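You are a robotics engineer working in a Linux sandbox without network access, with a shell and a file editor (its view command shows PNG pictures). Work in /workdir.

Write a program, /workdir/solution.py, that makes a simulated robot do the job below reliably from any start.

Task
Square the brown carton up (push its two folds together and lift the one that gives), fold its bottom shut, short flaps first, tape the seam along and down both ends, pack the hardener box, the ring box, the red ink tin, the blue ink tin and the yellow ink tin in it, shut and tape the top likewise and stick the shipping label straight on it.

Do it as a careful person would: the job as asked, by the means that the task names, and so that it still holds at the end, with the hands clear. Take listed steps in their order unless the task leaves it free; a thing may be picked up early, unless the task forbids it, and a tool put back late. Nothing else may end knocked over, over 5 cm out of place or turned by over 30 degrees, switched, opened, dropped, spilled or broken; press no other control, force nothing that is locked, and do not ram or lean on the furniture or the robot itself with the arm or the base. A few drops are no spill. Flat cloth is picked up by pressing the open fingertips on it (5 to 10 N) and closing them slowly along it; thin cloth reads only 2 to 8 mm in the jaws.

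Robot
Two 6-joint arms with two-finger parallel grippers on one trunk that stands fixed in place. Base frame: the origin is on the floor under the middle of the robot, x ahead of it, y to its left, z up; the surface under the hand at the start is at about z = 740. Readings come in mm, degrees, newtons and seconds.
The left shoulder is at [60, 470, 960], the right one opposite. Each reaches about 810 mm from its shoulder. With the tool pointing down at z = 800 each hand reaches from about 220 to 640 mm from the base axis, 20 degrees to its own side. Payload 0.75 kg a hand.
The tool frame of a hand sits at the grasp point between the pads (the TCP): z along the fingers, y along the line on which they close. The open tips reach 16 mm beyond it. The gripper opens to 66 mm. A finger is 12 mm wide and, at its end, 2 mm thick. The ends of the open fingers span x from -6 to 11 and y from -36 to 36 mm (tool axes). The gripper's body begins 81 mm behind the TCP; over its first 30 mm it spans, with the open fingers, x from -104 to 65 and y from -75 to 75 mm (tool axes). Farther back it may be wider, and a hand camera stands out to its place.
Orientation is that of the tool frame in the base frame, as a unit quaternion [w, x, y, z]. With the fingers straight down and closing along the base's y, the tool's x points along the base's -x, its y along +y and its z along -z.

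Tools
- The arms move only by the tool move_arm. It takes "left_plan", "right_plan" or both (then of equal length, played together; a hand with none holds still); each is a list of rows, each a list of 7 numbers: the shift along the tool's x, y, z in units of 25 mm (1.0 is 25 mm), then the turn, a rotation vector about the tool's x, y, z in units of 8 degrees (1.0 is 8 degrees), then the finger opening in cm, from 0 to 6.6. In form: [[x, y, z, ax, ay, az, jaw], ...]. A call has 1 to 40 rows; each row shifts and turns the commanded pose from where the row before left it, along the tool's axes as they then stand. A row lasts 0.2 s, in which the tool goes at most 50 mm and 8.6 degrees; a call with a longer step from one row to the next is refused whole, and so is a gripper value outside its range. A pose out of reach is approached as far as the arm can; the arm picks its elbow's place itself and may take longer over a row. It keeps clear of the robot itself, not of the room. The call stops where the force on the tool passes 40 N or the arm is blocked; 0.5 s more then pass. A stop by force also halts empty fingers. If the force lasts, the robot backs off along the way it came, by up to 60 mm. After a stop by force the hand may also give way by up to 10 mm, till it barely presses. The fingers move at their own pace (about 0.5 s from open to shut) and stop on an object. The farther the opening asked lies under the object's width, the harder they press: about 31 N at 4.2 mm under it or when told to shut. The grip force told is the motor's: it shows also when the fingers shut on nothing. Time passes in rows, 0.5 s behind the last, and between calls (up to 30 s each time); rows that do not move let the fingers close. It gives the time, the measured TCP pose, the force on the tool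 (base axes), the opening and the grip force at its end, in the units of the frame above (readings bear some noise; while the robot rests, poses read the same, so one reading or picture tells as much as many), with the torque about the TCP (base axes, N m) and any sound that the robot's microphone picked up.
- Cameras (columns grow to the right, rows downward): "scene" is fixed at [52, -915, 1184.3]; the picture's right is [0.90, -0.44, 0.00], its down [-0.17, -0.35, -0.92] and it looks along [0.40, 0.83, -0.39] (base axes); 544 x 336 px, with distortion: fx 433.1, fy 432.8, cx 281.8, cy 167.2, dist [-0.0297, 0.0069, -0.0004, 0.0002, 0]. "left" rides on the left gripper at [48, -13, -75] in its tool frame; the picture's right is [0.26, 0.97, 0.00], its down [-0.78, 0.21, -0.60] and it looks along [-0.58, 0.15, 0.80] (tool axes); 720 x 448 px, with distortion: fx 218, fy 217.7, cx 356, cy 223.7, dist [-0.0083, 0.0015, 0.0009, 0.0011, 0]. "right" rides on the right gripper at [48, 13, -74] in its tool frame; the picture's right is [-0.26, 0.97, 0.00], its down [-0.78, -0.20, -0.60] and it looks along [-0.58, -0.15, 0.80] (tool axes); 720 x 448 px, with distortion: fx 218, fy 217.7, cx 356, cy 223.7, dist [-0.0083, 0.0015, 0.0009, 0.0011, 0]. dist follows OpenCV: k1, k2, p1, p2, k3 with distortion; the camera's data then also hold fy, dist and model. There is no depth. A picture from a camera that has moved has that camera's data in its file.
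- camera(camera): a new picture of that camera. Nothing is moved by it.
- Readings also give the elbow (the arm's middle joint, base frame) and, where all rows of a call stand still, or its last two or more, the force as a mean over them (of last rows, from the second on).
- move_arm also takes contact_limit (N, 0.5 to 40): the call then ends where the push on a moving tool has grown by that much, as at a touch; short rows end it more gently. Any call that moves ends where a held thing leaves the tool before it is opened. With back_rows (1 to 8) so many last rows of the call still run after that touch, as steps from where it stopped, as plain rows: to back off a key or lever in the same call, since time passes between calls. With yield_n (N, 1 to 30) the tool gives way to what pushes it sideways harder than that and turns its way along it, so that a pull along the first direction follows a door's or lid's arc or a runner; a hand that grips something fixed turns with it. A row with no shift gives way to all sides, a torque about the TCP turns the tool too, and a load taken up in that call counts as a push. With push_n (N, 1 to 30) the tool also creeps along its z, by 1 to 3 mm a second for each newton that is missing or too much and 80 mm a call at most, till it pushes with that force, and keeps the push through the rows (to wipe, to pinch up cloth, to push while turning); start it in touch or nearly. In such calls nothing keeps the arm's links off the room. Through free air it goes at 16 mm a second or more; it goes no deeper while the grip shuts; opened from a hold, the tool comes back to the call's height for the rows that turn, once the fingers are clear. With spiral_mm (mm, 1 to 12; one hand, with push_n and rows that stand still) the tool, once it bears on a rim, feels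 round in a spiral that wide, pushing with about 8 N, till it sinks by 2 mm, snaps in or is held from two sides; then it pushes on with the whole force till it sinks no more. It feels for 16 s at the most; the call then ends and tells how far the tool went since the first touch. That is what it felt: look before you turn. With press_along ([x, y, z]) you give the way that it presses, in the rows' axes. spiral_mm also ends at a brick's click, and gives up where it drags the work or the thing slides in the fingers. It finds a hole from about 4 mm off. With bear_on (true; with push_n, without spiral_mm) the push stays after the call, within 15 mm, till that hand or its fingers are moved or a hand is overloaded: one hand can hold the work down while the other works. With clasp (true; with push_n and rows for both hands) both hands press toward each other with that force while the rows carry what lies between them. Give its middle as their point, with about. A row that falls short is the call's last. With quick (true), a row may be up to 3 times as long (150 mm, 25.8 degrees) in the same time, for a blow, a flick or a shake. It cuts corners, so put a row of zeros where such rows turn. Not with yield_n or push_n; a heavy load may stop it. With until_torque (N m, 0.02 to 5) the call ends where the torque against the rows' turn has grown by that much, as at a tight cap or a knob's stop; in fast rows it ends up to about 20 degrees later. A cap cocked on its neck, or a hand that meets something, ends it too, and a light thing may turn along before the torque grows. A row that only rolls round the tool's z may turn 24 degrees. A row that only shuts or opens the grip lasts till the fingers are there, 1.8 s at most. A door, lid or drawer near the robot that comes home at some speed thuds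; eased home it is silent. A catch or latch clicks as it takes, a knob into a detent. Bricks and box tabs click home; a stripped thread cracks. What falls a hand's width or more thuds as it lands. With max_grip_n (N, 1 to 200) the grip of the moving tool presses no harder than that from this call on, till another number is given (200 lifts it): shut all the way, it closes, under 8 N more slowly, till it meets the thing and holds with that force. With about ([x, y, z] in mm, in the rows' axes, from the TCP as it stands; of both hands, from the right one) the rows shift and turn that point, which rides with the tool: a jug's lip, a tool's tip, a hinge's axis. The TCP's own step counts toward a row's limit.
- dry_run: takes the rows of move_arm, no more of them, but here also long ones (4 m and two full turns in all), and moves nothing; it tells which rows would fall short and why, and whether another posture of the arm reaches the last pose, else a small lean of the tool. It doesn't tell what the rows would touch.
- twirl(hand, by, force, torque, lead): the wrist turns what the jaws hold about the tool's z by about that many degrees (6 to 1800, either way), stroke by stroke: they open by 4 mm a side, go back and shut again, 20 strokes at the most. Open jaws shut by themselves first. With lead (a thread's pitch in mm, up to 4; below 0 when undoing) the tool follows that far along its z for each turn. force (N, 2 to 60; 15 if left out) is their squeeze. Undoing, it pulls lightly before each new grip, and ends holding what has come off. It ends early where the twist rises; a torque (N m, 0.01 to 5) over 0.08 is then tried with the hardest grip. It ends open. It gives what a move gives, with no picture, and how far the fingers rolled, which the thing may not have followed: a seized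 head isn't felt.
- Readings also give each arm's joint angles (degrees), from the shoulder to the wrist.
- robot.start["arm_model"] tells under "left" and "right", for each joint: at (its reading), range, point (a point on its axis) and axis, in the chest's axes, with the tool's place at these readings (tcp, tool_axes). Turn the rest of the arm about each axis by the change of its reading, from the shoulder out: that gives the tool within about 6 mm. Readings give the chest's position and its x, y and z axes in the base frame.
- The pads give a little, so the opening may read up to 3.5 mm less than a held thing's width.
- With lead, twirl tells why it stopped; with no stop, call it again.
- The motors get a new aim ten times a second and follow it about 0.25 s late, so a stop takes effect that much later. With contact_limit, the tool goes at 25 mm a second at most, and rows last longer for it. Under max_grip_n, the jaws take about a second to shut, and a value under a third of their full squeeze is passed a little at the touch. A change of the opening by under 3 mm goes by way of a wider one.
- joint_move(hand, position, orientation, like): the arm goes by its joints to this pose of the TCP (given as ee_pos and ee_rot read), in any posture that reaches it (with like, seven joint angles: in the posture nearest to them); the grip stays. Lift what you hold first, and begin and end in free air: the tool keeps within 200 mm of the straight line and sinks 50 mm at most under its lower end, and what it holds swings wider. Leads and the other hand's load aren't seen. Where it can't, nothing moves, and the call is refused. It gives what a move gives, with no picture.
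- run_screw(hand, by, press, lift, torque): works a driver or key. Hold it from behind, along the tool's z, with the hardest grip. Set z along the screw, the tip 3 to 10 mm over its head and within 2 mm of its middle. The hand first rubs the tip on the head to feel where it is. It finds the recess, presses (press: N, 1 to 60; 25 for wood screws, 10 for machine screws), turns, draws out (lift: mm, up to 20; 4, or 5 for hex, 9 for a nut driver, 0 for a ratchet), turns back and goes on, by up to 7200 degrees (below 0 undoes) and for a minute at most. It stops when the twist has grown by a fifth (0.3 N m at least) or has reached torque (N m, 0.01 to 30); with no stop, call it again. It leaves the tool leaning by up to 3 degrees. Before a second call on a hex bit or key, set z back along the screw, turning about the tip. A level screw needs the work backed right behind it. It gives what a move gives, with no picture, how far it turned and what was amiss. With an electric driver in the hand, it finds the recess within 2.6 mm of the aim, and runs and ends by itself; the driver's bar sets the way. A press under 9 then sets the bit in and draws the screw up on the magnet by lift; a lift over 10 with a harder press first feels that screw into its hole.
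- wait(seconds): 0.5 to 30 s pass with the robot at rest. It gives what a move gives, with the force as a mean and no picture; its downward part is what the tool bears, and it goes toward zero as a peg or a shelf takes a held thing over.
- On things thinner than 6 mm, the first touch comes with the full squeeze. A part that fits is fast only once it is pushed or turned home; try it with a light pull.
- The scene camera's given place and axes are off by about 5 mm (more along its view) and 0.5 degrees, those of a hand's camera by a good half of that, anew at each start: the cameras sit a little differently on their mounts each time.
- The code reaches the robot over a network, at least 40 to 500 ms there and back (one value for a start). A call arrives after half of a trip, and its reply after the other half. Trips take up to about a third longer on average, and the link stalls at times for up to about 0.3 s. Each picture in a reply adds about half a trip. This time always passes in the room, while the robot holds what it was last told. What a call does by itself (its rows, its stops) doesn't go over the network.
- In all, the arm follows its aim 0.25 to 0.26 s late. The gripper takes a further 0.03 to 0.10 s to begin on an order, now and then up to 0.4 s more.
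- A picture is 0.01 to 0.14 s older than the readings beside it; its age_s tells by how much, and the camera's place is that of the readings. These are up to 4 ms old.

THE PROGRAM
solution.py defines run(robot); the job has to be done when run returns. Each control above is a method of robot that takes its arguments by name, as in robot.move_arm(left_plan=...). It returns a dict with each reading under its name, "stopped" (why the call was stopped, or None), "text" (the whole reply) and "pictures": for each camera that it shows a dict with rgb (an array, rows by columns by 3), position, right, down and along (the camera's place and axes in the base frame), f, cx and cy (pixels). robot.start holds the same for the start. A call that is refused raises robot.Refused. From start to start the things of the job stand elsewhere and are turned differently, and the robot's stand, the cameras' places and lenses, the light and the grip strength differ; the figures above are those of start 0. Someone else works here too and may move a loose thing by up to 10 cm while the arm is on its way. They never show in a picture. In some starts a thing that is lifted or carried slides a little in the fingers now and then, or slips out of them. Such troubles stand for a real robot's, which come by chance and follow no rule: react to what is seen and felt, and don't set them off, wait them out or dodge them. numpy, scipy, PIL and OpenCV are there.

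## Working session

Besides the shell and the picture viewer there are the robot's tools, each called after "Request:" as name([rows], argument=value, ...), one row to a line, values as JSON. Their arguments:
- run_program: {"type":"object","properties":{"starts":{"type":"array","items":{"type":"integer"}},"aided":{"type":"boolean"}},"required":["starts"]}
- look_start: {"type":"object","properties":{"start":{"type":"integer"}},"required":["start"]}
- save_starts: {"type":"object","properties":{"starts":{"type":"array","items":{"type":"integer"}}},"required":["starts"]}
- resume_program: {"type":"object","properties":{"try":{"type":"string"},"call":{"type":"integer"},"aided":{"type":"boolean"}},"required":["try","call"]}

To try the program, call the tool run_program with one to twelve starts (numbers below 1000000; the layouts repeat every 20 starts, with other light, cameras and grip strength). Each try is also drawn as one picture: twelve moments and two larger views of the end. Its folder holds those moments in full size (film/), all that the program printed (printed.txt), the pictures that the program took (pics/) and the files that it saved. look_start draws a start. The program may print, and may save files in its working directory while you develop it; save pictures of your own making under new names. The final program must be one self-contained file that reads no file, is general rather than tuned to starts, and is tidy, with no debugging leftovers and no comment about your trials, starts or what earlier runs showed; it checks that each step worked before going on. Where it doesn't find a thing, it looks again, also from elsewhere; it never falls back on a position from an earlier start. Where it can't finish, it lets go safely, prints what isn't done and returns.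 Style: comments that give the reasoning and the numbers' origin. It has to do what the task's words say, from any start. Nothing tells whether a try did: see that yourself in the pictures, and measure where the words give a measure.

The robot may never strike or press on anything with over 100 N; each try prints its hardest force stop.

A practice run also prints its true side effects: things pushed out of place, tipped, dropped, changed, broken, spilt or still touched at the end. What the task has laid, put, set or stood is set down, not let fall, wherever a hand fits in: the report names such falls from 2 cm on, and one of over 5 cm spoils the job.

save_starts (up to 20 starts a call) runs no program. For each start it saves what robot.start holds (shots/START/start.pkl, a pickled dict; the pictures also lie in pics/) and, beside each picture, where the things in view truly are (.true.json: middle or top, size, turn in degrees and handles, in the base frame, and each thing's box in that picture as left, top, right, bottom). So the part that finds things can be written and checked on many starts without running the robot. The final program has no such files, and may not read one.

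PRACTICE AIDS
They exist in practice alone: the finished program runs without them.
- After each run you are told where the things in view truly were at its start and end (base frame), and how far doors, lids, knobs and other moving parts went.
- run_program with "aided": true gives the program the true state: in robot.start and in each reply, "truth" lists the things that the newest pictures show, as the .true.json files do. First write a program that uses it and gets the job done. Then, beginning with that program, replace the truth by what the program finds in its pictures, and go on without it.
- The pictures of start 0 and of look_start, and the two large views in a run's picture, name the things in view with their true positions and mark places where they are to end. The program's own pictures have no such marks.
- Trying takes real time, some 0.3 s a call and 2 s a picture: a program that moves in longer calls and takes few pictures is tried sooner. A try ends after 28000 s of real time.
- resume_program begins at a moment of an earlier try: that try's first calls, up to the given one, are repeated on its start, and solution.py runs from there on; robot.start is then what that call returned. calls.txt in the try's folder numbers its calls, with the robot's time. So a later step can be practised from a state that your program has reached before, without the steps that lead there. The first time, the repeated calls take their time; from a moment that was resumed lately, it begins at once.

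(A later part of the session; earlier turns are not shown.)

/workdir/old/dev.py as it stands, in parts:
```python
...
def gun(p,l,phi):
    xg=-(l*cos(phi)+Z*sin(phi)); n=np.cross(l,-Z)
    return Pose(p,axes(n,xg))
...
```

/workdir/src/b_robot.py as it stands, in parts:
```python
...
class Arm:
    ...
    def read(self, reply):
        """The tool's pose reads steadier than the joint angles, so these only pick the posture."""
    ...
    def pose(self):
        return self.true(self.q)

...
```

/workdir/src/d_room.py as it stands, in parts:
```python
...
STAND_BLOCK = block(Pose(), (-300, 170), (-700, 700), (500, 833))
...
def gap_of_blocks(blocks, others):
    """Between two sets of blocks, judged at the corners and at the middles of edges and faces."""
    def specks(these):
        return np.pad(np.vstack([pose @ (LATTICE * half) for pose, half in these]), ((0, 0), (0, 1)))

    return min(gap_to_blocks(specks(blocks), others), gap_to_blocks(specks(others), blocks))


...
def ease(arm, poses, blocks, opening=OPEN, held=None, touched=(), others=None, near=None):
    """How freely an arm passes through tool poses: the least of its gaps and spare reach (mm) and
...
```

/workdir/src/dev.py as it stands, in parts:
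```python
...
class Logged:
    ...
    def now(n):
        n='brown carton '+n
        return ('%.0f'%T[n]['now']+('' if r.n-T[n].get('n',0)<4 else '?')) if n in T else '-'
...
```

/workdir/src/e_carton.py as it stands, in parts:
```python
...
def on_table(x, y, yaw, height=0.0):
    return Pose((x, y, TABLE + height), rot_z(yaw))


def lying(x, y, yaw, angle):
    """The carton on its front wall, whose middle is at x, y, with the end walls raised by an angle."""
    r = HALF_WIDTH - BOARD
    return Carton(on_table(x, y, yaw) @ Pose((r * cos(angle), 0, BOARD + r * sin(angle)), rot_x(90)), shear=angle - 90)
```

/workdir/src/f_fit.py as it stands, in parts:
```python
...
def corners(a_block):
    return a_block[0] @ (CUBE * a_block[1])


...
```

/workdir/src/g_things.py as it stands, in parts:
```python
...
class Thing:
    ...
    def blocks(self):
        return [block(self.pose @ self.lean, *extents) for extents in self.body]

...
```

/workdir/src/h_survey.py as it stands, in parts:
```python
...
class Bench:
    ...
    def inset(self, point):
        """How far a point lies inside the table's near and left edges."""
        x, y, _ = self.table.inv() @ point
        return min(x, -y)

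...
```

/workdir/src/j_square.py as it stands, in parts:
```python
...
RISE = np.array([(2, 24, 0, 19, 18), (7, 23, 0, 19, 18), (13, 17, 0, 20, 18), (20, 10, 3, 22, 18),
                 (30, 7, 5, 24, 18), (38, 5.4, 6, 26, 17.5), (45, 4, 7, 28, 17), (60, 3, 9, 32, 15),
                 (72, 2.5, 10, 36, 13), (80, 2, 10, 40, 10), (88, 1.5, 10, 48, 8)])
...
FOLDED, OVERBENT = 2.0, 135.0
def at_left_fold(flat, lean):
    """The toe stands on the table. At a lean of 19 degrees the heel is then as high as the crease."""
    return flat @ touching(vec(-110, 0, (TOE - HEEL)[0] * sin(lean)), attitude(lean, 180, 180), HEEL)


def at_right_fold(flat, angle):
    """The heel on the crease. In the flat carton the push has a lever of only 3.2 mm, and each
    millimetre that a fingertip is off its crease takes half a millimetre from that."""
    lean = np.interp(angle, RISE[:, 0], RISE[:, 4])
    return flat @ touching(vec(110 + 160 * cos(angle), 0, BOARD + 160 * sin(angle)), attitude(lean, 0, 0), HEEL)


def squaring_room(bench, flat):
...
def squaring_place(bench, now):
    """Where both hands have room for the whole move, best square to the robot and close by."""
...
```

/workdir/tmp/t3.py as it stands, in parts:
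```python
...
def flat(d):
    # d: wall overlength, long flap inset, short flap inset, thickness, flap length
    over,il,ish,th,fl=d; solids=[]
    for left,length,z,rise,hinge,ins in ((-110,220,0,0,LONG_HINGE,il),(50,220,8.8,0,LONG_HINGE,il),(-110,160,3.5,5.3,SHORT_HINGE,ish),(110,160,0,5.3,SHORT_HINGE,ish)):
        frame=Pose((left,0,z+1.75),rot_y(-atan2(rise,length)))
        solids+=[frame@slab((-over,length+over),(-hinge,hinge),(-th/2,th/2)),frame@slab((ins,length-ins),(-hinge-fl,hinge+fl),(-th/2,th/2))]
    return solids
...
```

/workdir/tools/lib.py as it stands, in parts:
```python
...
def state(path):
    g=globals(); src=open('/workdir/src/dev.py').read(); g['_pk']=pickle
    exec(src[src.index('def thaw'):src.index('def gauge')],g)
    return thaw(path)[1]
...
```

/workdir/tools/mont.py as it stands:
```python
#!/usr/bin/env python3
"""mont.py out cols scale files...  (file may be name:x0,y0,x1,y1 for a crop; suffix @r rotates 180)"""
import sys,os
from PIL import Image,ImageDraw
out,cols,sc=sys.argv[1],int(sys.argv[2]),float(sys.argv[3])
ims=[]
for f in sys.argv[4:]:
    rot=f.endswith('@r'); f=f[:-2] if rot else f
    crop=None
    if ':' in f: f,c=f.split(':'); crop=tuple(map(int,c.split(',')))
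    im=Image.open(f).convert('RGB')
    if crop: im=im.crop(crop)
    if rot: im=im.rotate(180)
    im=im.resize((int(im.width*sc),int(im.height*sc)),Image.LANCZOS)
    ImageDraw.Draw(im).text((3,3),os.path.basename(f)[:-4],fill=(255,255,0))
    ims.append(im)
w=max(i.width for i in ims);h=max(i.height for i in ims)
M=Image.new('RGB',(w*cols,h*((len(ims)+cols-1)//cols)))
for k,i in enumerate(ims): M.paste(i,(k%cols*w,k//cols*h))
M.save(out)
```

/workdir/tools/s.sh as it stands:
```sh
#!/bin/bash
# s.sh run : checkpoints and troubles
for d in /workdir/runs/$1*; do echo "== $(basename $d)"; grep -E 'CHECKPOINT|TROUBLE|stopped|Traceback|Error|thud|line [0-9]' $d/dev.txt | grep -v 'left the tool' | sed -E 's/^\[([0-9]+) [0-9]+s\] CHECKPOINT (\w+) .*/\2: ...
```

```bash
cd /workdir && tools/s.sh 098_start95; grep -n "CHECKPOINT clear" runs/098_start95/dev.txt; awk '/CHECKPOINT clear/{f=1} f' runs/098_start95/dev.txt | cut -c1-200 | head -70
```

```text
== 098_start95
survey:25 clear:92 [129 215s] TROUBLE line  done square_up sight_lying sight_carton Trouble: the carton does not stand as it should [139 251s] TROUBLE line  done square_up sight_lying sight_carton Trouble: the carton does not stand as it should [149 287s] TROUBLE line  done square_up sight_lying sight_carton Trouble: the carton does not stand as it should [159 324s] TROUBLE line  done square_up sight_lying sight_carton Trouble: the carton does not stand as it should [169 360s] TROUBLE line  done square_up sight_lying sight_carton Trouble: the carton does not stand as it should [179 396s] TROUBLE line  done square_up sight_lying sight_carton Trouble: the carton does not stand as it should 
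07:00:43
23:[92 138s] CHECKPOINT clear wall=188
[92 138s] CHECKPOINT clear wall=188
[92 138s]  . square the carton up 12.91 P[320. -80. 740.]z[0.0, 0.0, 1.0]y-90
[92 138s]  . slide the carton along -3.91 P[-83. -48.  21.]z[0.21, 0.5, -0.84]y-112 [57. 53. 55. -0. 39.  0.]
[92 138s]  . slide the carton along 19.45 P[201.  39.  28.]z[-0.07, 0.05, -1.0]y-36 [ 19.   2. 136.   0.  38.  -0.]
[96 143s]  . carton 0.86 [-1.2 -0.8  0. ]
[98 148s]  . work 11.20 [-1.8  0.7 -1.1] [-2.9  2.   0.1]
[99 150s]  . work 12.95 [-3.3  1.7 -1.5] [-3.1  2.6 -0.1]
[100 152s]  . work 10.69 [-3.   1.8 -1.9] [-2.8  2.9 -0.2]
[105 157s]  . carton 0.80 [ 8.1 -7.2  0. ]
[110 165s]  . heel -1.32
[111 167s]  . heel -0.61
[112 170s] rise: L err[-1.9 -0.2  2. ] F[-2. 25.  9.] w64 R err[3.7 4.  0.5] F[  1. -18.  -2.] w66
[113 173s] rise: L err[-2.6 -3.2  2.1] F[3. 8. 3.] w64 R err[-0.4 -0.1 -0.5] F[ 0. -9.  0.] w66
[113 173s]  . closer 19.42
[114 179s] rise: L err[-0.2 -1.5  1.8] F[-2.  6. 10.] w64 R err[ 1.5  0.7 -0.7] F[-2. -5. 16.] w66
[117 183s] alone: L err[-2.4 -3.9 -3.4] F[ 2. -2. -2.] w64 R err[ 1.5  2.  -0.4] F[-1. -4. 17.] w66
[118 186s] 115: L err[-3.7 -3.  -3.3] F[ 4. -1. -2.] w64 R err[ -3.2  -4.7 -14.1] F[-2. -4.  2.] w66
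[120 195s] over: L err[-4.1 -2.5 -3.1] F[ 2. -1. -2.] w64 R err[  9.1 -12.6   2.4] F[ -7. -16.  21.] w65
[121 200s]  . look 18.79 [ 62. -13. 112.   2.  41.  -4.]
[121 200s]  . look 19.53 [  7.  -9. 108.  41.  81. -94.]
[125 203s]  . carton 0.55 [314. -97. -97.  91.]
[125 203s]  . carton 0.37 [320. -97. -97.  34.]
[125 203s]  . carton 0.05 [356. -45. -91.  27.]
[125 203s]  . carton 0.24 [ 309. -139.  -97.  141.]
[125 203s]  . carton 0.58 [315. -97. -98.  90.]
[125 203s]  . carton 0.58 [316. -97. -98.  90.]
[125 203s]  . look 19.26 [ 33.  15.  78.  39.  76. -78.]
[125 203s]  . look 18.37 [   8.    2.   95.   40.   88. -100.]
[129 215s]  . carton 0.56 [314. -96. -97.  91.]
[129 215s]  . carton 0.30 [320. -97. -97.  35.]
[129 215s]  . carton 0.05 [348. -85. -87.  33.]
[129 215s]  . carton 0.15 [333. -91. -84.  40.]
[129 215s]  . carton 0.27 [ 310. -135.  -95.  156.]
[129 215s]  . carton 0.56 [314. -96. -97.  91.]
[129 215s]  . carton 0.56 [314. -96. -97.  91.]
[129 215s]  . carton 0.56 [314. -96. -97.  91.]
[129 215s] TROUBLE line  done square_up sight_lying sight_carton <run_path>.Trouble: the carton does not stand as it should
[131 236s]  . look 19.26 [ 62. -13. 112.   2.  41.  -4.]
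[131 236s]  . look 19.86 [  7.  -9. 108.  41.  81. -94.]
[135 238s]  . carton 0.54 [314. -97. -97.  91.]
[135 238s]  . carton 0.36 [318. -97. -97.  34.]
[135 238s]  . carton 0.06 [351. -42. -89.  22.]
[135 238s]  . carton 0.26 [ 309. -135.  -95.  145.]
[135 238s]  . carton 0.57 [316. -97. -99.  90.]
[135 238s]  . carton 0.57 [316. -97. -99.  90.]
[135 238s]  . look 19.26 [ 33.  15.  78.  39.  76. -78.]
[135 238s]  . look 18.37 [   8.    2.   95.   40.   88. -100.]
[139 251s]  . carton 0.55 [314. -96. -97.  91.]
[139 251s]  . carton 0.32 [321. -97. -98.  35.]
[139 251s]  . carton 0.06 [349. -40. -88.  24.]
[139 251s]  . carton 0.12 [334. -89. -82.  33.]
[139 251s]  . carton 0.26 [ 310. -138.  -96.  213.]
[139 251s]  . carton 0.55 [314. -96. -97.  91.]
[139 251s]  . carton 0.55 [314. -96. -97.  91.]
[139 251s]  . carton 0.55 [314. -96. -97.  91.]
[139 251s] TROUBLE line  done square_up sight_lying sight_carton <run_path>.Trouble: the carton does not stand as it should
[141 273s]  . look 19.25 [ 62. -13. 112.   2.  41.  -4.]
[141 273s]  . look 19.87 [  7.  -9. 108.  41.  81. -94.]
[145 276s]  . carton 0.53 [315. -97. -97.  91.]
[145 276s]  . carton 0.35 [319. -97. -97.  34.]
[145 276s]  . carton 0.06 [349. -44. -89.  26.]
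[145 276s]  . carton 0.22 [ 308. -138.  -97.  214.]
[145 276s]  . carton 0.57 [316. -97. -99.  90.]
[145 276s]  . carton 0.57 [316. -97. -99.  90.]
[145 276s]  . look 19.26 [ 33.  15.  78.  39.  76. -78.]
[145 276s]  . look 18.37 [   8.    2.   95.   40.   88. -100.]
[149 287s]  . carton 0.57 [314. -96. -97.  91.]
[149 287s]  . carton 0.33 [320. -97. -98.  41.]
[149 287s]  . carton 0.07 [346. -41. -89.  29.]
[149 287s]  . carton 0.07 [327. -53. -84.  36.]
```

View /workdir/runs/098_start95/film.png

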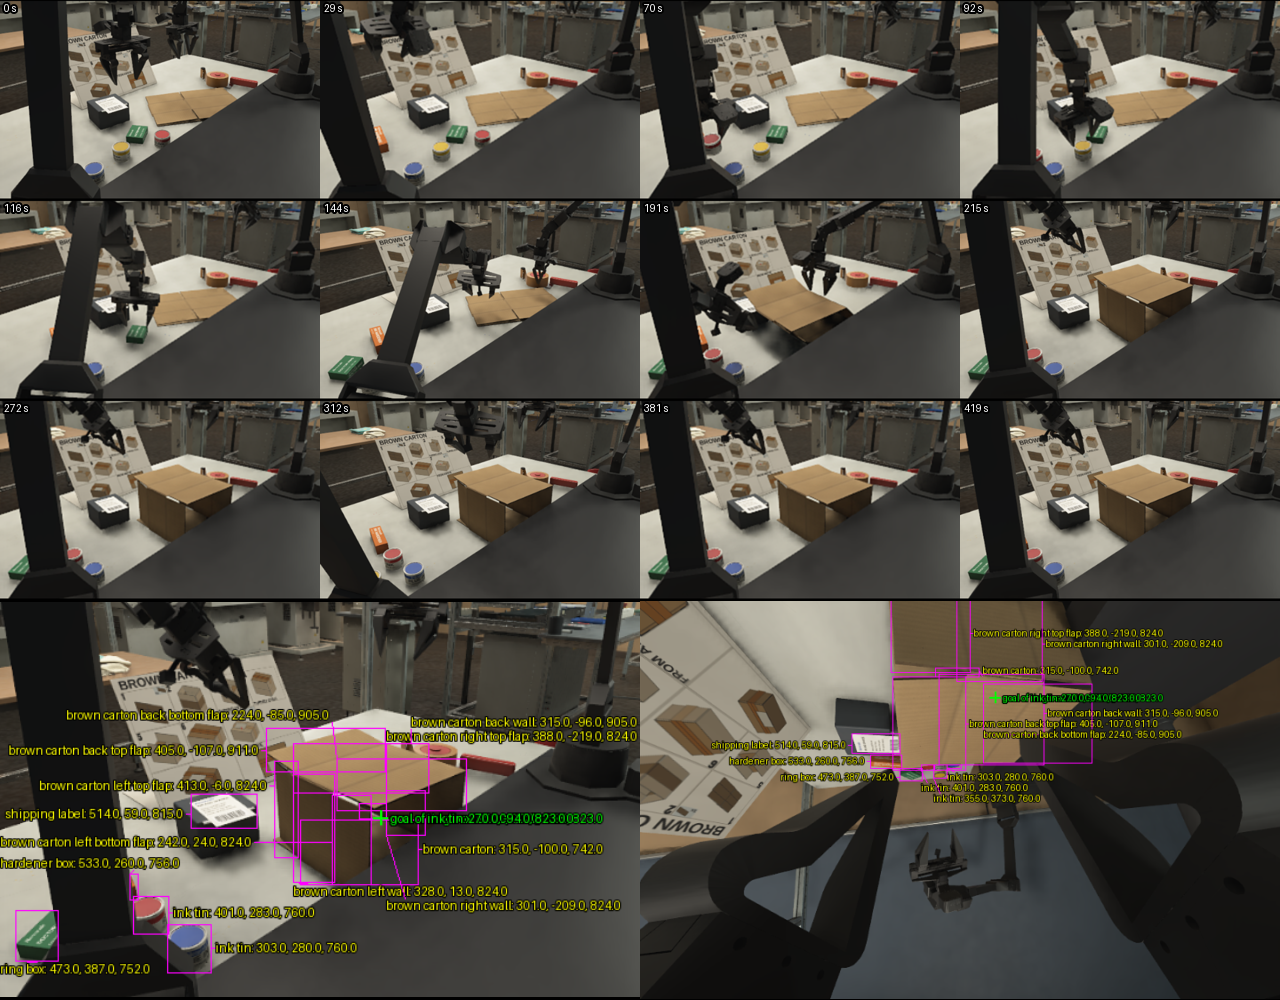

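```bash
cd /workdir && cat > tmp/q1.py <<'E'
exec(open('tools/lib.py').read())
D=state('runs/098_start95/ck_clear.pkl') if False else state('098_start95/ck_clear.pkl'); b=D['bench']
print([ (t.name, t.pose.p, t.pose.yaw) for t in [b.feeder,b.leaflet]])
print([corners(p) for p in b.feeder.blocks])
for pl in [(320,-80,-90),(328,-87,-90),(328,-81,-90),(315,-100,-97)]:
  for a in (2,100,115,135,145):
    print(pl,a,gap_of_blocks(lying(*pl,a).blocks,b.feeder.blocks),gap_of_blocks(lying(*pl,a).blocks,[STAND_BLOCK]))
E
python3 tmp/q1.py; R=runs/098_start95; python3 tools/mont.py tmp/m.png 2 1.3 $R/film/06_191s.png $R/c105_scene.png $R/c103_left.png $R/c123_left.png
```

```text
[('label feeder', array([514. ,  58.7, 740. ]), np.float64(-101.80086455906712)), ('leaflet', array([ 676.6, -128.1,  740. ]), np.float64(-3.578009285467429))]
[array([[494. , 124.1, 740. ],
       [494. , 124.1, 815. ],
       [609.5, 100. , 740. ],
       [609.5, 100. , 815. ],
       [469.4,   6.7, 740. ],
       [469.4,   6.7, 815. ],
       [584.9, -17.4, 740. ],
       [584.9, -17.4, 815. ]]), array([[466. , 107.5, 813. ],
       [466. , 107.5, 817. ],
       [489.5, 102.6, 813. ],
       [489.5, 102.6, 817. ],
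       [450.4,  33.1, 813. ],
       [450.4,  33.1, 817. ],
       [473.9,  28.2, 813. ],
       [473.9,  28.2, 817. ]])]
(320, -80, -90) 2 18.93816140063747 19.5
(320, -80, -90) 100 8.042542638850286 19.5
(320, -80, -90) 115 10.135979511514993 19.5
(320, -80, -90) 135 18.93816140063747 19.5
(320, -80, -90) 145 18.272229816167275 19.5
(328, -87, -90) 2 10.938161400637469 27.5
(328, -87, -90) 100 2.0944421086453153 27.5
(328, -87, -90) 115 0.8734893317022401 27.5
(328, -87, -90) 135 10.938161400637469 27.5
(328, -87, -90) 145 10.938161400637469 27.5
(328, -81, -90) 2 10.938161400637469 27.5
(328, -81, -90) 100 4.676851619142326 27.5
(328, -81, -90) 115 2.100554265756248 27.5
(328, -81, -90) 135 10.938161400637469 27.5
(328, -81, -90) 145 10.938161400637469 27.5
(315, -100, -97) 2 20.673319925894585 -16.993574484871857
(315, -100, -97) 100 13.785408606650108 2.493642138159288
(315, -100, -97) 115 0.4592922377401698 2.493642138159288
(315, -100, -97) 135 -1.372394063519424 2.493642138159288
(315, -100, -97) 145 1.8954564976453043 2.493642138159288
```

View /workdir/tmp/m.png

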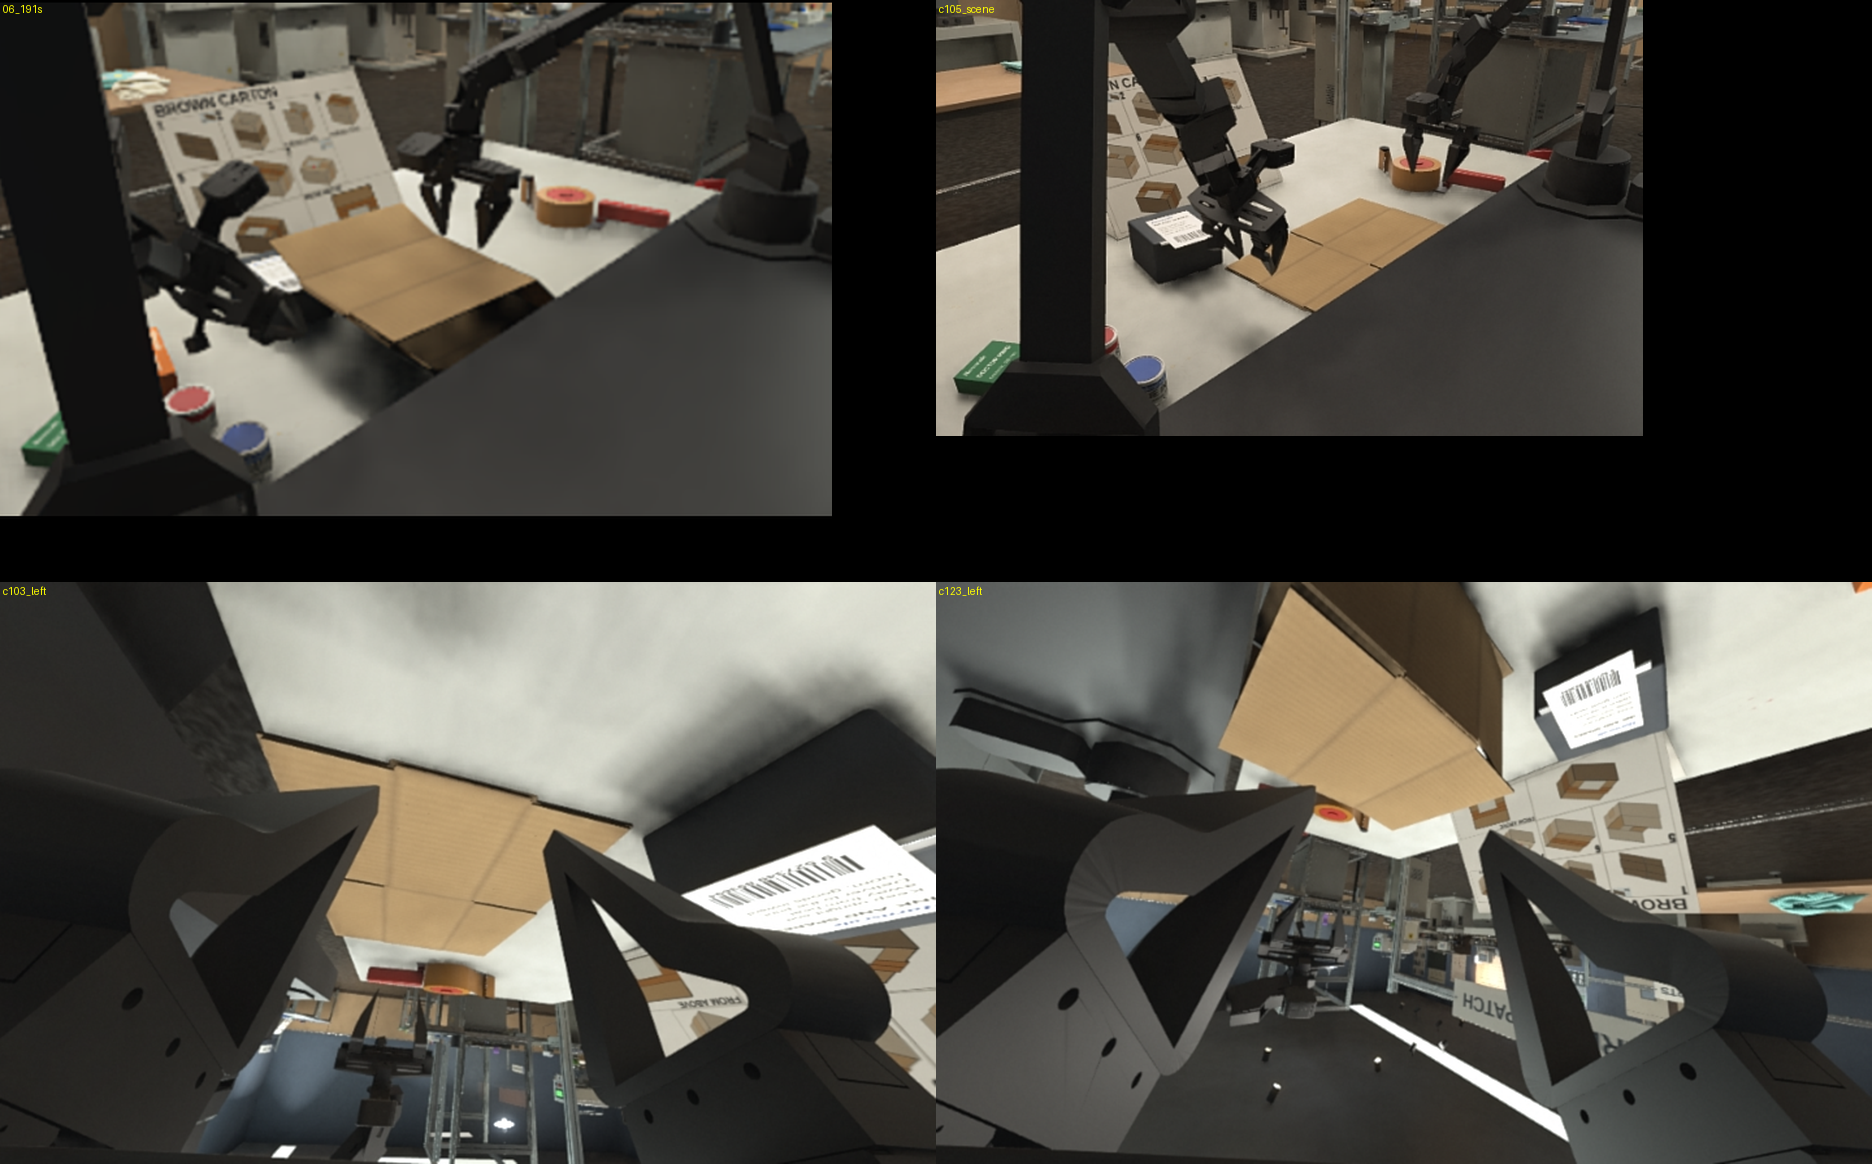

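```bash
cd /workdir && cat > tmp/q2.py <<'E'
exec(open('tools/lib.py').read())
import re
def latest(name):
    out={}
    for p in sorted(glob.glob(f'runs/0[89]*/ck_{name}.pkl')):
        out[int(re.search(r'start(\d+)',p).group(1))%20]=p[5:]
    return out
if __name__=='__main__':
  for L,p in sorted(latest('clear').items()):
    b=state(p)['bench']; now=b.carton.pose
    pl=squaring_place(b,now); blocks=b.blocks(b.carton)
    g=[gap_of_blocks(lying(*pl.p[:2],pl.yaw,a).blocks,blocks) for a in (2,45,90,100,110,120,135)]
    print(L,p[:12],'now',now.p[:2],round(now.yaw),'->','same' if pl is now else (pl.p[:2],round(pl.yaw)),'room %.0f'%squaring_room(b,pl),np.round(g),'feeder',b.feeder.pose.p[:2],'gun',b.gun.pose.p[:2])
E
time python3 tmp/q2.py; sed -n 1,110p src/d_room.py
```

```text
# ----------------------------------------------------------------------------------------------
# Clearance: the arms are sets of balls, everything else a set of blocks.
# ----------------------------------------------------------------------------------------------

def block(frame, x, y, z):
    """A block from its extents along a frame's axes, as (pose of its middle, half sizes)."""
    low, high = np.sort(np.array([x, y, z], float), axis=1).T
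    return frame @ Pose((low + high) / 2), (high - low) / 2


TABLE_BLOCK = block(Pose(), (0, 1500), (-1500, 1500), (TABLE - 300, TABLE))
STAND_BLOCK = block(Pose(), (-300, 170), (-700, 700), (500, 833))
ROBOT_BLOCKS = [STAND_BLOCK, *(block(Pose(at), (-45, 45), (-45, 45), (-130, 0)) for at in SHOULDER.values())]


def hand_balls(side, opening):
    """x, y, z and radius in the tool frame, measured in pictures of one hand by the other.
    The first FINGER_BALLS of them are the fingers."""
    balls = []
    for z, half_width, r in ((12, 7, 2.5), (3, 10, 4), (-10, 14, 6.5), (-28, 20, 10), (-52, 27, 14)):
        balls += [(a * (half_width - r), b * (opening / 2 + r), z, r) for a in (-1, 1) for b in (-1, 1)]
    balls += [(x, y, -86, 14) for x in (-7, 7) for y in np.linspace(-65, 65, 9)]
    balls += [(x, y, z, 16) for x, z in ((-99, -111), (-104, -119), (-76, -122), (-78, -129)) for y in (-11, 11)]
    balls += [(-52, 0, -125, 16), (-12, 0, -115, 33), (30, 0, -90, 12), (52, 13 * MIRROR[side], -82, 14),
              (0, 0, -160, 38), (0, 0, -HAND, 40)]
    return np.array(balls, float)


FINGER_BALLS = 20


def arm_balls(side, q, opening, held=None):
    """The balls of the hand, of what it holds and of the two links, in the base frame."""
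    tool, points, _ = chain(side, q)
    balls = hand_balls(side, opening)
    if held is not None:
        balls = np.vstack([balls, held])
    links = np.vstack([np.linspace(points[3], points[2], 7)[1:], np.linspace(points[2], points[1], 6)[1:4]])
    return np.vstack([np.column_stack([tool @ balls[:, :3], balls[:, 3]]),
                      np.column_stack([links, np.full(len(links), 40.0)])])


def gap_to_blocks(balls, blocks):
    if not blocks:
        return np.inf
    middles = np.array([pose.p for pose, _ in blocks])
    turns = np.array([pose.R for pose, _ in blocks])
    halves = np.array([half for _, half in blocks])
    beyond = np.abs((balls[None, :, :3] - middles[:, None]) @ turns) - halves[:, None]
    distance = np.linalg.norm(np.maximum(beyond, 0), axis=2) + np.minimum(beyond.max(2), 0)
    return (distance - balls[:, 3]).min()


LATTICE = np.array(list(product((-1, 0, 1), repeat=3)), float)


def gap_of_blocks(blocks, others):
    """Between two sets of blocks, judged at the corners and at the middles of edges and faces."""
    def specks(these):
        return np.pad(np.vstack([pose @ (LATTICE * half) for pose, half in these]), ((0, 0), (0, 1)))

    return min(gap_to_blocks(specks(blocks), others), gap_to_blocks(specks(others), blocks))


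def gap_between(balls, others):
    distance = np.linalg.norm(balls[:, None, :3] - others[None, :, :3], axis=2)
    return (distance - balls[:, None, 3] - others[None, :, 3]).min()


def ease(arm, poses, blocks, opening=OPEN, held=None, touched=(), others=None, near=None):
    """How freely an arm passes through tool poses: the least of its gaps and spare reach (mm) and
    joint margins (degrees), with the joint angles at the first pose. The fingers may meet the
    `touched` blocks. Of the two wrist postures it takes the better, or the one nearest to `near`."""
    first = inverse(arm.side, poses[0], near)
    flipped = np.r_[first[:3], wrap(first[3] + 180), -first[4], wrap(first[5] + 180)]
    best = None
    for start in ([first, flipped] if near is None else [first]):
        track = [start]
        for pose in poses[1:]:
            q = inverse(arm.side, pose, track[-1])
            track.append(track[-1] + wrap(q - track[-1]))
        # With the wrist straight, its two rolls line up and must spin to follow a small turn.
        margin = min(min(joint_margin(q - arm.offsets) - 4, abs(q[4])) for q in track)
        if best is None or margin > best[0] + 10 or margin > best[0] < 10:
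            best = margin, track
    room, track = best
    room = min(room, *(STRETCHED - np.linalg.norm(to_wrist(arm.side, pose)) for pose in poses))
    for q in track:
        if room < -30:
            break
        balls = arm_balls(arm.side, q, opening, held)
        room = min(room, gap_to_blocks(balls, [*arm.fixtures, *blocks]),
                   gap_to_blocks(balls[FINGER_BALLS:], [TABLE_BLOCK, *touched]))
        if others is not None:
            room = min(room, gap_between(balls, others) - 10)
    return room, track[0]


# About how far the hand's farthest part goes (mm) for each degree of each joint.
SWEEP = vec(10, 10, 8, 3.5, 3.8, 2)


def in_range(q):
    return np.clip(q, JOINT_MIN + 14, JOINT_MAX - 6)


def route(start, end, gap, wanted=25.0):
    """Joint angles (one row for each arm) to pass on the way from start to end so that gap(q)Traceback (most recent call last):
  File "/workdir/tmp/q2.py", line 11, in <module>
    pl=squaring_place(b,now); blocks=b.blocks(b.carton)
  File "/workdir/src/j_square.py", line 47, in squaring_place
    return best(options, "square the carton up", -5)[0]
           ~~~~^^^^^^^^^^^^^^^^^^^^^^^^^^^^^^^^^^^^^
  File "/workdir/src/d_room.py", line 222, in best
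    note(what, choice)
    ^^^^
NameError: name 'note' is not defined. Did you mean: 'None'?

real	0m1.593s
user	0m1.652s
sys	0m0.120s
```

```bash
cd /workdir && cat >> tools/lib.py <<'E'
def note(*a,**k): pass
def tell(*a,**k): pass
def latest(name,pat='runs/[01]*'):
    import re; out={}
    for p in sorted(glob.glob(f'/workdir/{pat}/ck_{name}.pkl')):
        if int(p.split('/')[3][:3])>=88: out[int(re.search(r'start(\d+)',p).group(1))%20]=p[len('/workdir/runs/'):]
    return dict(sorted(out.items()))
E
time python3 tmp/q2.py
```

```text
0 098_start100 now [ 348.9 -193.2] -81 -> (array([ 360., -140.]), -80) room 19 [48. 45. 35. 37. 38. 41. 45.] feeder [556.3  16. ] gun [ 619.3 -578.9]
1 098_start101 now [472.5 -96.2] -68 -> (array([380., -60.]), -80) room 19 [74. 80. 69. 67. 66. 64. 47.] feeder [602.2 120.3] gun [ 633.5 -474.7]
2 098_start102 now [ 349.  -116.1] -92 -> (array([320., -80.]), -90) room 19 [30. 30. 30. 26. 14. 11. 19.] feeder [522.1  93.1] gun [ 585.8 -476. ]
3 097_start83/ now [ 390.  -222.7] -76 -> (array([ 360., -140.]), -80) room 18 [55. 97. 97. 97. 97. 85. 71.] feeder [559.2 158. ] gun [ 701.8 -560.6]
4 097_start84/ now [ 381.4 -121.6] -90 -> (array([ 320., -100.]), -90) room 19 [56. 56. 54. 45. 32. 21. 20.] feeder [522.1 106.6] gun [ 557. -548.]
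5 097_start85/ now [ 415.9 -173.1] -86 -> (array([ 380., -120.]), -80) room 19 [77. 76. 53. 50. 49. 51. 58.] feeder [597.7  44.7] gun [ 625.5 -535. ]
6 097_start86/ now [ 378.7 -168.2] -93 -> (array([ 380., -120.]), -80) room 19 [35. 35. 18. 17. 18. 18. 22.] feeder [552.3  67.4] gun [ 592.3 -582.2]
7 097_start87/ now [ 298.1 -205.7] -62 -> (array([ 320., -140.]), -90) room 19 [27. 27. 27. 17. 12. 14. 21.] feeder [522.9  22.6] gun [ 524.4 -682.4]
8 098_start88/ now [ 445.9 -190.7] -72 -> (array([ 380., -120.]), -80) room 19 [49. 49. 49. 49. 49. 49. 49.] feeder [600.7  41. ] gun [ 649.6 -600.2]
9 098_start89/ now [ 298.6 -110.6] -63 -> (array([320., -80.]), -90) room 19 [59. 86. 86. 86. 80. 60. 27.] feeder [476.  204.8] gun [ 536.1 -486.8]
10 098_start90/ now [ 328.3 -169.5] -90 -> same room -1 [60. 59. 55. 42. 27. 11. -1.] feeder [468.8  59. ] gun [ 505.3 -597.9]
11 097_start91/ now [ 390.4 -196.9] -100 -> (array([ 360., -140.]), -80) room 19 [77. 72. 65. 69. 72. 75. 71.] feeder [590.5  18. ] gun [ 672.9 -572.1]
12 097_start92/ now [ 478.7 -124.8] -90 -> (array([420., -80.]), -80) room 19 [56. 56. 40. 40. 42. 44. 49.] feeder [620.  103.5] gun [ 653.3 -551.5]
13 097_start93/ now [ 380.4 -212.8] -72 -> (array([ 320., -140.]), -90) room 18 [25. 25. 25. 24. 12.  8. 18.] feeder [520.7  28. ] gun [ 546. -605.]
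14 098_start94/ now [ 436.3 -115.3] -89 -> (array([400., -80.]), -80) room 19 [33. 33. 25. 17. 17. 19. 24.] feeder [574.3 114.1] gun [ 616.7 -541.1]
15 098_start95/ now [ 415.5 -189.3] -125 -> (array([320., -80.]), -90) room 19 [19. 19.  4.  8.  9. 11. 19.] feeder [514.   58.7] gun [ 539.5 -557.1]
16 098_start96/ now [ 332.1 -167.1] -90 -> same room 0 [63. 59. 56. 42. 28. 12.  0.] feeder [471.8  62.3] gun [ 510.9 -598.2]
17 098_start97/ now [ 422.2 -214.4] -100 -> (array([ 380., -120.]), -80) room 19 [21. 21.  9.  6.  9. 11. 19.] feeder [546.9  58.6] gun [ 693.6 -498.8]
18 098_start98/ now [ 304.5 -148.9] -92 -> (array([ 320., -140.]), -90) room 12 [33. 81. 78. 65. 53. 41. 12.] feeder [488.9 105.1] gun [ 534.1 -503.6]
19 098_start99/ now [ 383.2 -134.3] -87 -> (array([320., -80.]), -90) room 19 [33. 33. 33. 28. 26. 28. 33.] feeder [540.3  63.7] gun [ 564.1 -478.1]
real	0m20.035s
user	0m18.548s
sys	0m1.672s
```

```bash
cd /workdir && cat > tmp/q3.py <<'E'
exec(open('tools/lib.py').read())
def parts(bench, flat):
    rig, blocks = bench.rig, bench.blocks(bench.carton)
    swept = [part for angle in (FOLDED, 90,100,110,120,128, OVERBENT) for part in lying(*flat.p[:2], flat.yaw, angle).blocks]
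    r=[gap_of_blocks(swept, [STAND_BLOCK]),gap_of_blocks(swept, blocks),min(bench.inset(flat.p) - 70, bench.inset(flat @ (160 * X)) - 70)]
    if min(r)<0: return r+[0,0]
    return r+[ease(rig.left, [at_left_fold(flat, lean) for lean in RISE[[0, -1], 3]], blocks)[0],
               ease(rig.right, [at_right_fold(flat, angle) for angle in (FOLDED, 80, OVERBENT)], blocks)[0]]
C=latest('clear')
for L in map(int,sys.argv[1:]):
    b=state(C[L])['bench']; now=b.carton.pose
    o=[(min(r),pl,r) for pl in product(range(300,400,10),range(-220,-50,10),(-105,-100,-95,-90,-85,-80,-75,-70)) for r in [parts(b,on_table(*pl))]]
    o.sort(key=lambda t:-t[0])
    print(L,'now',now.p[:2],round(now.yaw))
    for m,pl,r in o[:8]: print('  ',pl,np.round(r))
E
(python3 tmp/q3.py 15 10 17 > tmp/a.txt &  python3 tmp/q3.py 13 7 2 > tmp/b.txt; wait); cat tmp/a.txt tmp/b.txt
```

```text
15 now [ 415.5 -189.3] -125
   (350, -130, -75) [14. 13. 80. 19. 13.]
   (340, -140, -80) [16. 12. 70. 19. 13.]
   (330, -60, -85) [19. 12. 60. 19. 31.]
   (350, -140, -75) [11. 15. 80. 19. 13.]
   (360, -120, -70) [11. 11. 90. 19. 13.]
   (340, -130, -80) [16. 11. 70. 19. 13.]
   (340, -80, -80) [16. 11. 70. 19. 36.]
   (340, -70, -80) [16. 10. 70. 19. 37.]
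10 now [ 328.3 -169.5] -90
   (340, -180, -75) [  4.   3. 103.  14.   7.]
   (330, -190, -80) [ 6.  3. 93. 13.  3.]
   (320, -190, -85) [ 6.  6. 83. 13.  2.]
   (320, -180, -85) [ 9.  2. 83. 15. 10.]
   (310, -180, -90) [10.  2. 72. 14. 11.]
   (320, -180, -90) [20.  2. 82. 13. 10.]
   (330, -180, -90) [30.  2. 92.  5.  8.]
   (310, -190, -90) [10.  2. 72. 13.  3.]
17 now [ 422.2 -214.4] -100
   (370, -110, -70) [19. 39. 51. 19. 24.]
   (350, -80, -80) [25. 35. 31. 19. 38.]
   (360, -130, -75) [21. 38. 41. 19. 35.]
   (340, -90, -85) [29. 34. 21. 19. 33.]
   (350, -140, -80) [25. 39. 31. 19. 40.]
   (350, -110, -80) [25. 34. 31. 19. 39.]
   (350, -100, -80) [25. 35. 31. 19. 39.]
   (350, -90, -85) [39. 24. 31. 19. 34.]
13 now [ 380.4 -212.8] -72
   (320, -60, -90) [20. 20. 53. 19. 26.]
   (320, -70, -90) [20. 18. 53. 19. 26.]
   (330, -90, -85) [19. 16. 63. 19. 32.]
   (320, -80, -90) [20. 16. 53. 19. 26.]
   (330, -80, -85) [19. 15. 63. 19. 32.]
   (330, -70, -85) [19. 14. 63. 19. 31.]
   (340, -110, -80) [16. 14. 73. 19. 31.]
   (330, -60, -85) [19. 13. 63. 19. 31.]
7 now [ 298.1 -205.7] -62
   (330, -80, -85) [19. 20. 80. 19. 32.]
   (320, -70, -90) [20. 21. 70. 19. 26.]
   (320, -80, -90) [20. 20. 70. 19. 26.]
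   (330, -90, -85) [19. 20. 80. 19. 32.]
   (320, -60, -90) [20. 25. 70. 19. 26.]
   (330, -70, -85) [19. 19. 80. 19. 31.]
   (330, -60, -85) [19. 18. 80. 19. 31.]
   (330, -100, -85) [19. 18. 80. 19. 32.]
2 now [ 349.  -116.1] -92
   (340, -70, -80) [16. 14. 69. 19. 19.]
   (350, -70, -75) [14. 14. 79. 19. 13.]
   (360, -70, -70) [13. 16. 89. 19. 13.]
   (350, -60, -75) [14. 16. 79. 19. 13.]
   (360, -60, -70) [13. 13. 89. 19. 13.]
   (330, -70, -85) [19. 13. 59. 19. 20.]
   (330, -60, -85) [19. 12. 59. 19. 29.]
   (340, -60, -80) [16. 12. 69. 19. 17.]
```

```bash
cd /workdir && for r in runs/08[89]_* runs/090_* runs/09[78]_*; do s=${r##*start}; echo -n "$((s%20)) ${r#runs/} "; grep -h "square the carton up" $r/dev.txt | tail -1 | sed 's/.*up //; s/z\[.*\]y/ /' | tr '\n' ' '; grep -h " 115:" $r/dev.txt | tail -1 | sed 's/.*R err//; s/w6.//' | tr '\n' ' ';  grep -h " over:" $r/dev.txt | head -1 | sed 's/.*R err//; s/w6.//' | tr '\n' ' '; grep -h -B2 "CHECKPOINT square" $r/dev.txt | head -1 | sed 's/.*carton//' | tr '\n' ' '; echo; done | sort -n | tr -s ' ' | sed 's/\. / /g; s/\.\]/]/g; s/ 740//'
```

```text
0 088_start40 15.87 P[ 360 -120] -80 [-0.9 3.2 1.2] F[-3 -0 9] [ 6.3 -6.6 2.1] F[-4 -6 8] 0.71 [ 361 -129 -79 91] 
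0 089_start60 16.32 P[ 360 -140] -80 [0.3 1.9 2.2] F[-4 0 10] [ 6.2 -6.4 2.1] F[-4 -5 6] 0.89 [ 359 -145 -79 91] 
0 097_start80 15.90 P[ 360 -120] -80 [0.6 0.2 2.5] F[-3 0 9] [ 4.9 -5.5 1.9] F[-3 -4 5] 0.84 [ 355 -128 -79 91] 
0 098_start100 16.36 P[ 360 -140] -80 [-1 3.6 2.4] F[-4 1 10] [ 3.6 -4.7 2 ] F[-4 -5 5] 0.86 [ 358 -146 -78 91] 
1 088_start41 14.66 P[380 -60] -80 [0.9 1.7 1.4] F[-3 -2 6] [ 6.9 -4.1 1.7] F[-3 -6 7] 0.91 [383 -68 -82 90] 
1 089_start61 14.80 P[380 -60] -80 [2.9 0.4 0.9] F[-4 -2 8] [10.1 -5.5 2.1] F[-4 -6 5] 0.85 [386 -74 -81 90] 
1 097_start81 14.94 P[380 -60] -80 [2.6 2.3 1.6] F[-3 -2 8] [10.1 -4 2.5] F[-4 -7 6] 0.92 [386 -69 -81 91] 
1 098_start101 14.88 P[380 -60] -80 [-0.3 2.1 1.4] F[-3 -1 7] [ 7 -4.8 1.9] F[-4 -7 8] 0.84 [384 -69 -81 91] 
2 088_start42 16.81 P[320 -80] -90 [ 2.5 -0.5 2.3] F[-3 -0 8] [ 8.7 -5.4 2.6] F[-3 -6 6] 0.95 [321 -88 -90 91] 
2 089_start62 16.82 P[320 -80] -90 [ 3 -0.6 2.6] F[-3 -2 7] [ 7 -3.9 2.8] F[-3 -6 6] 0.92 [320 -83 -88 91] 
2 097_start82 16.32 P[320 -60] -90 [2.2 2.3 1.6] F[-3 -0 9] [ 9.9 -3.4 2.7] F[-3 -6 10] 0.93 [315 -68 -87 91] 
2 098_start102 17.02 P[320 -80] -90 [ 2.5 -1.2 1.5] F[-3 -1 8] [ 7.9 -6 1.3] F[-3 -6 6] 0.89 [322 -86 -89 91] 
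3 088_start43 14.78 P[ 380 -120] -80 [0.5 3 0.5] F[-1 0 8] [ 4.4 -4.1 1.8] F[-4 -6 10] 0.88 [ 376 -136 -78 91] 
3 090_start63 
3 097_start83 14.90 P[ 360 -140] -80 [-0.1 2.3 0.2] F[-4 -0 8] [ 7 -4.6 1.2] F[-3 -6 8] 0.88 [ 362 -150 -80 90] 
4 088_start44 16.39 P[ 320 -120] -90 [5.2 0.5 2.9] F[-1 0 7] [ 9.6 -5.4 2.9] F[-3 -6 9] 0.86 [ 323 -124 -90 91] 
4 090_start64 16.34 P[ 320 -120] -90 [0.5 0.3 2.3] F[-1 0 8] [ 4.3 -6.8 2.6] F[-3 -5 6] 0.89 [ 320 -126 -90 90] 
4 097_start84 16.27 P[ 320 -100] -90 [3.9 0 0.9] F[-3 -2 6] [ 6.8 -4.5 2.1] F[-3 -6 6] 0.85 [ 316 -104 -90 91] 
5 088_start45 16.36 P[ 380 -120] -80 [0.1 2.2 2.2] F[-3 -1 9] [ 5 -4.7 1.4] F[-3 -5 3] 0.87 [ 384 -127 -79 90] 
5 090_start65 16.30 P[ 380 -120] -80 [1.9 1.4 2.7] F[-1 0 8] [ 5.6 -5.8 1.8] F[-3 -5 4] 0.86 [ 382 -127 -80 91] 
5 097_start85 16.30 P[ 380 -120] -80 [-0.4 1.8 2.9] F[-4 -0 8] [ 5.3 -3.5 1.8] F[-4 -5 5] 0.87 [ 387 -124 -80 91] 
6 088_start46 16.75 P[ 360 -120] -80 [-0.5 4.5 -1.3] F[-1 1 8] [ 4.9 -2.8 1 ] F[-3 -7 13] 0.87 [ 359 -125 -81 91] 
6 090_start66 16.92 P[ 380 -120] -80 [0.3 0.4 2 ] F[-3 -1 8] [ 6.2 -5.3 1.3] F[-4 -5 7] 0.91 [ 385 -130 -79 91] 
6 097_start86 16.88 P[ 380 -120] -80 [1.1 0.7 1.3] F[-2 -1 7] [ 7.2 -4.6 1.1] F[-3 -5 6] 0.91 [ 381 -126 -79 90] 
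7 088_start47 15.86 P[ 320 -140] -90 [0.8 1.2 1.1] F[-2 1 8] [ 6.4 -7 2.5] F[-4 -8 13] 0.86 [ 323 -151 -87 90] 
7 090_start67 15.87 P[ 320 -140] -90 [1.7 2.1 0.5] F[-2 0 8] [ 6.8 -3.8 2 ] F[-3 -6 10] 0.90 [ 323 -148 -87 90] 
7 097_start87 15.89 P[ 320 -140] -90 [ 2.2 -0.6 1.3] F[-2 0 8] [ 6.2 -5.4 1.3] F[-3 -6 7] 0.90 [ 328 -147 -84 90] 
8 088_start48 14.74 P[ 400 -100] -80 [1.1 3.7 1.7] F[-4 0 10] [ 7.8 -4.1 2.6] F[-5 -7 9] 0.86 [ 406 -110 -80 91] 
8 090_start68 14.83 P[ 380 -120] -80 [1.4 3 1.1] F[-3 0 8] [ 6.2 -3.6 2.7] F[-4 -7 9] 0.84 [ 382 -127 -80 91] 
8 098_start88 15.00 P[ 380 -120] -80 [2.3 1.3 1.4] F[-3 -0 7] [ 8.7 -4.6 2.2] F[-2 -4 7] 0.83 [ 384 -131 -81 91] 
9 088_start49 17.15 P[320 -80] -90 [1.2 0.4 1.3] F[-2 -1 7] [ 5.5 -3.3 1.4] F[-3 -6 6] 0.92 [321 -85 -86 91] 
9 090_start69 17.52 P[ 320 -100] -90 [2.6 1.8 0.9] F[-1 -0 9] [ 6.4 -4.9 2.3] F[-3 -6 9] 0.90 [ 315 -103 -88 91] 
9 098_start89 17.04 P[320 -80] -90 [-0.1 4.8 -1.2] F[0 1 9] [ 6 -2.5 1.8] F[-3 -8 15] 0.86 [314 -90 -89 91] 
10 088_start50 3.37 P[ 330 -169] -90 [3.4 0.8 1.9] F[-3 1 10] [ 8.6 -9.9 1.7] F[ -5 -10 12] 0.90 [ 331 -177 -90 91] 
10 090_start70 3.39 P[ 328 -168] -90 [1.7 0 2 ] F[-3 -1 8] [ 6.8 -7.6 1.9] F[ -5 -10 10] 0.82 [ 326 -169 -90 91] 
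10 098_start90 3.46 P[ 328 -169] -90 [1.2 0.5 1.9] F[-4 -1 9] [ 6.2 -7.9 2.4] F[-5 -9 11] 0.86 [ 330 -174 -90 91] 
11 089_start71 15.80 P[ 360 -140] -80 [1.3 0.7 0.7] F[-3 -1 6] [ 5.6 -4.1 1.2] F[-3 -5 4] 0.87 [ 358 -145 -79 90] 
11 097_start91 15.98 P[ 360 -140] -80 [0.7 1.1 0.7] F[-3 -1 8] [ 4.3 -5.1 1.3] F[-3 -4 4] 0.90 [ 360 -146 -79 91] 
12 089_start72 15.97 P[420 -80] -80 [-5.5 3.6 -7.4] F[-3 -0 4] [ 5.4 -6 0.2] F[-5 -8 11] 0.91 [423 -89 -83 92] 
12 097_start92 15.90 P[420 -80] -80 [0.5 0.1 1.5] F[-4 -2 7] [ 3.3 -3.7 0.3] F[-5 -6 2] 0.91 [416 -88 -79 91] 
13 089_start73 21.21 P[ 327 -133] -88 [ 1.8 3 -0.4] F[-3 2 9] [ 5.7 -4.5 1.6] F[-4 -7 14] 0.84 [ 325 -142 -88 91] 
13 097_start93 14.62 P[ 320 -140] -90 [0.8 1.4 0.7] F[-4 0 8] [ 6.8 -2.9 2.7] F[-2 -5 8] 0.86 [ 317 -148 -89 91] 
14 088_start54 16.99 P[400 -80] -80 [-0.9 3.1 1.2] F[-4 -1 7] [ 4.3 -5.1 1.8] F[-4 -5 4] 0.88 [401 -87 -79 91] 
14 089_start74 16.91 P[400 -80] -80 [0.2 2.1 3 ] F[-4 -2 8] [ 3.1 -4.1 1.9] F[-4 -5 4] 0.94 [406 -87 -78 91] 
14 098_start94 16.82 P[400 -80] -80 [0.6 2.5 1.9] F[-3 -2 8] [ 5.1 -3.5 2.4] F[-4 -6 6] 0.93 [402 -89 -78 91] 
15 089_start55 12.79 P[320 -80] -90 [ 4 -1.2 1.1] F[-2 -1 8] [ 9.4 -5.9 3.1] F[-2 -5 9] 0.86 [320 -97 -89 91] 
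15 090_start75 12.85 P[320 -80] -90 [ 2.1 -0.1 0.5] F[-2 0 8] [ 7.6 -3.9 2 ] F[-3 -6 9] 0.83 [316 -94 -89 91] 
15 098_start95 12.91 P[320 -80] -90 [ -3.2 -4.7 -14.1] F[-2 -4 2] [ 9.1 -12.6 2.4] F[ -7 -16 21] 
16 089_start56 3.69 P[ 329 -170] -90 [ 0.9 4.3 -0.8] F[-1 1 11] [ 6.3 -8.6 1.4] F[ -6 -12 18] 0.86 [ 330 -179 -92 92] 
16 090_start76 3.52 P[ 329 -168] -90 [1.1 1.6 1.8] F[-3 -1 7] [ 6.4 -7.8 2.9] F[-5 -9 10] 0.88 [ 328 -173 -91 91] 
16 098_start96 4.09 P[ 332 -167] -90 [ 1 -0.3 1.3] F[-3 -0 7] [ 4.6 -8.4 2.5] F[-3 -6 6] 0.83 [ 334 -175 -91 91] 
17 089_start57 14.75 P[ 380 -120] -80 [0.8 1.9 0.7] F[-3 0 8] [ 6.4 -5.4 0.7] F[-4 -6 7] 0.89 [ 382 -130 -79 91] 
17 090_start77 14.62 P[ 380 -120] -80 [1.2 2 1.4] F[-2 0 7] [ 6.3 -2.8 2.3] F[-4 -6 7] 0.91 [ 382 -129 -79 91] 
17 098_start97 14.66 P[ 380 -120] -80 [-0.9 3.2 0.3] F[-3 -0 8] [ 4.5 -4.1 1.3] F[-4 -6 8] 0.90 [ 380 -129 -79 91] 
18 089_start58 9.51 P[ 320 -140] -90 [1.8 1.4 3.1] F[-3 0 8] [ 6.2 -4.8 3.2] F[-2 -5 6] 0.91 [ 312 -144 -88 91] 
18 097_start78 11.95 P[ 320 -140] -90 [0.3 3.9 2.7] F[-2 2 10] [ 5.1 -3.7 4.4] F[-3 -7 11] 0.80 [ 316 -144 -88 90] 
18 098_start98 11.14 P[ 320 -140] -90 [0.8 0.3 3.8] F[-3 1 9] [ 5.3 -5.6 3.4] F[-3 -5 6] 0.88 [ 312 -149 -87 90] 
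19 089_start59 15.61 P[320 -80] -90 [2.6 0.8 2.3] F[-3 -1 8] [ 6.4 -3.7 3 ] F[-3 -6 7] 0.92 [318 -86 -89 91] 
19 090_start79 15.56 P[320 -80] -90 [3 0.7 2 ] F[-4 -1 8] [10.1 -4.2 3 ] F[-3 -6 8] 0.90 [321 -89 -88 91] 
19 098_start99 15.54 P[320 -80] -90 [2.8 1.3 1.5] F[-2 1 6] [ 8.2 -3.3 2.5] F[-3 -6 8] 0.92 [317 -89 -89 91] 
```

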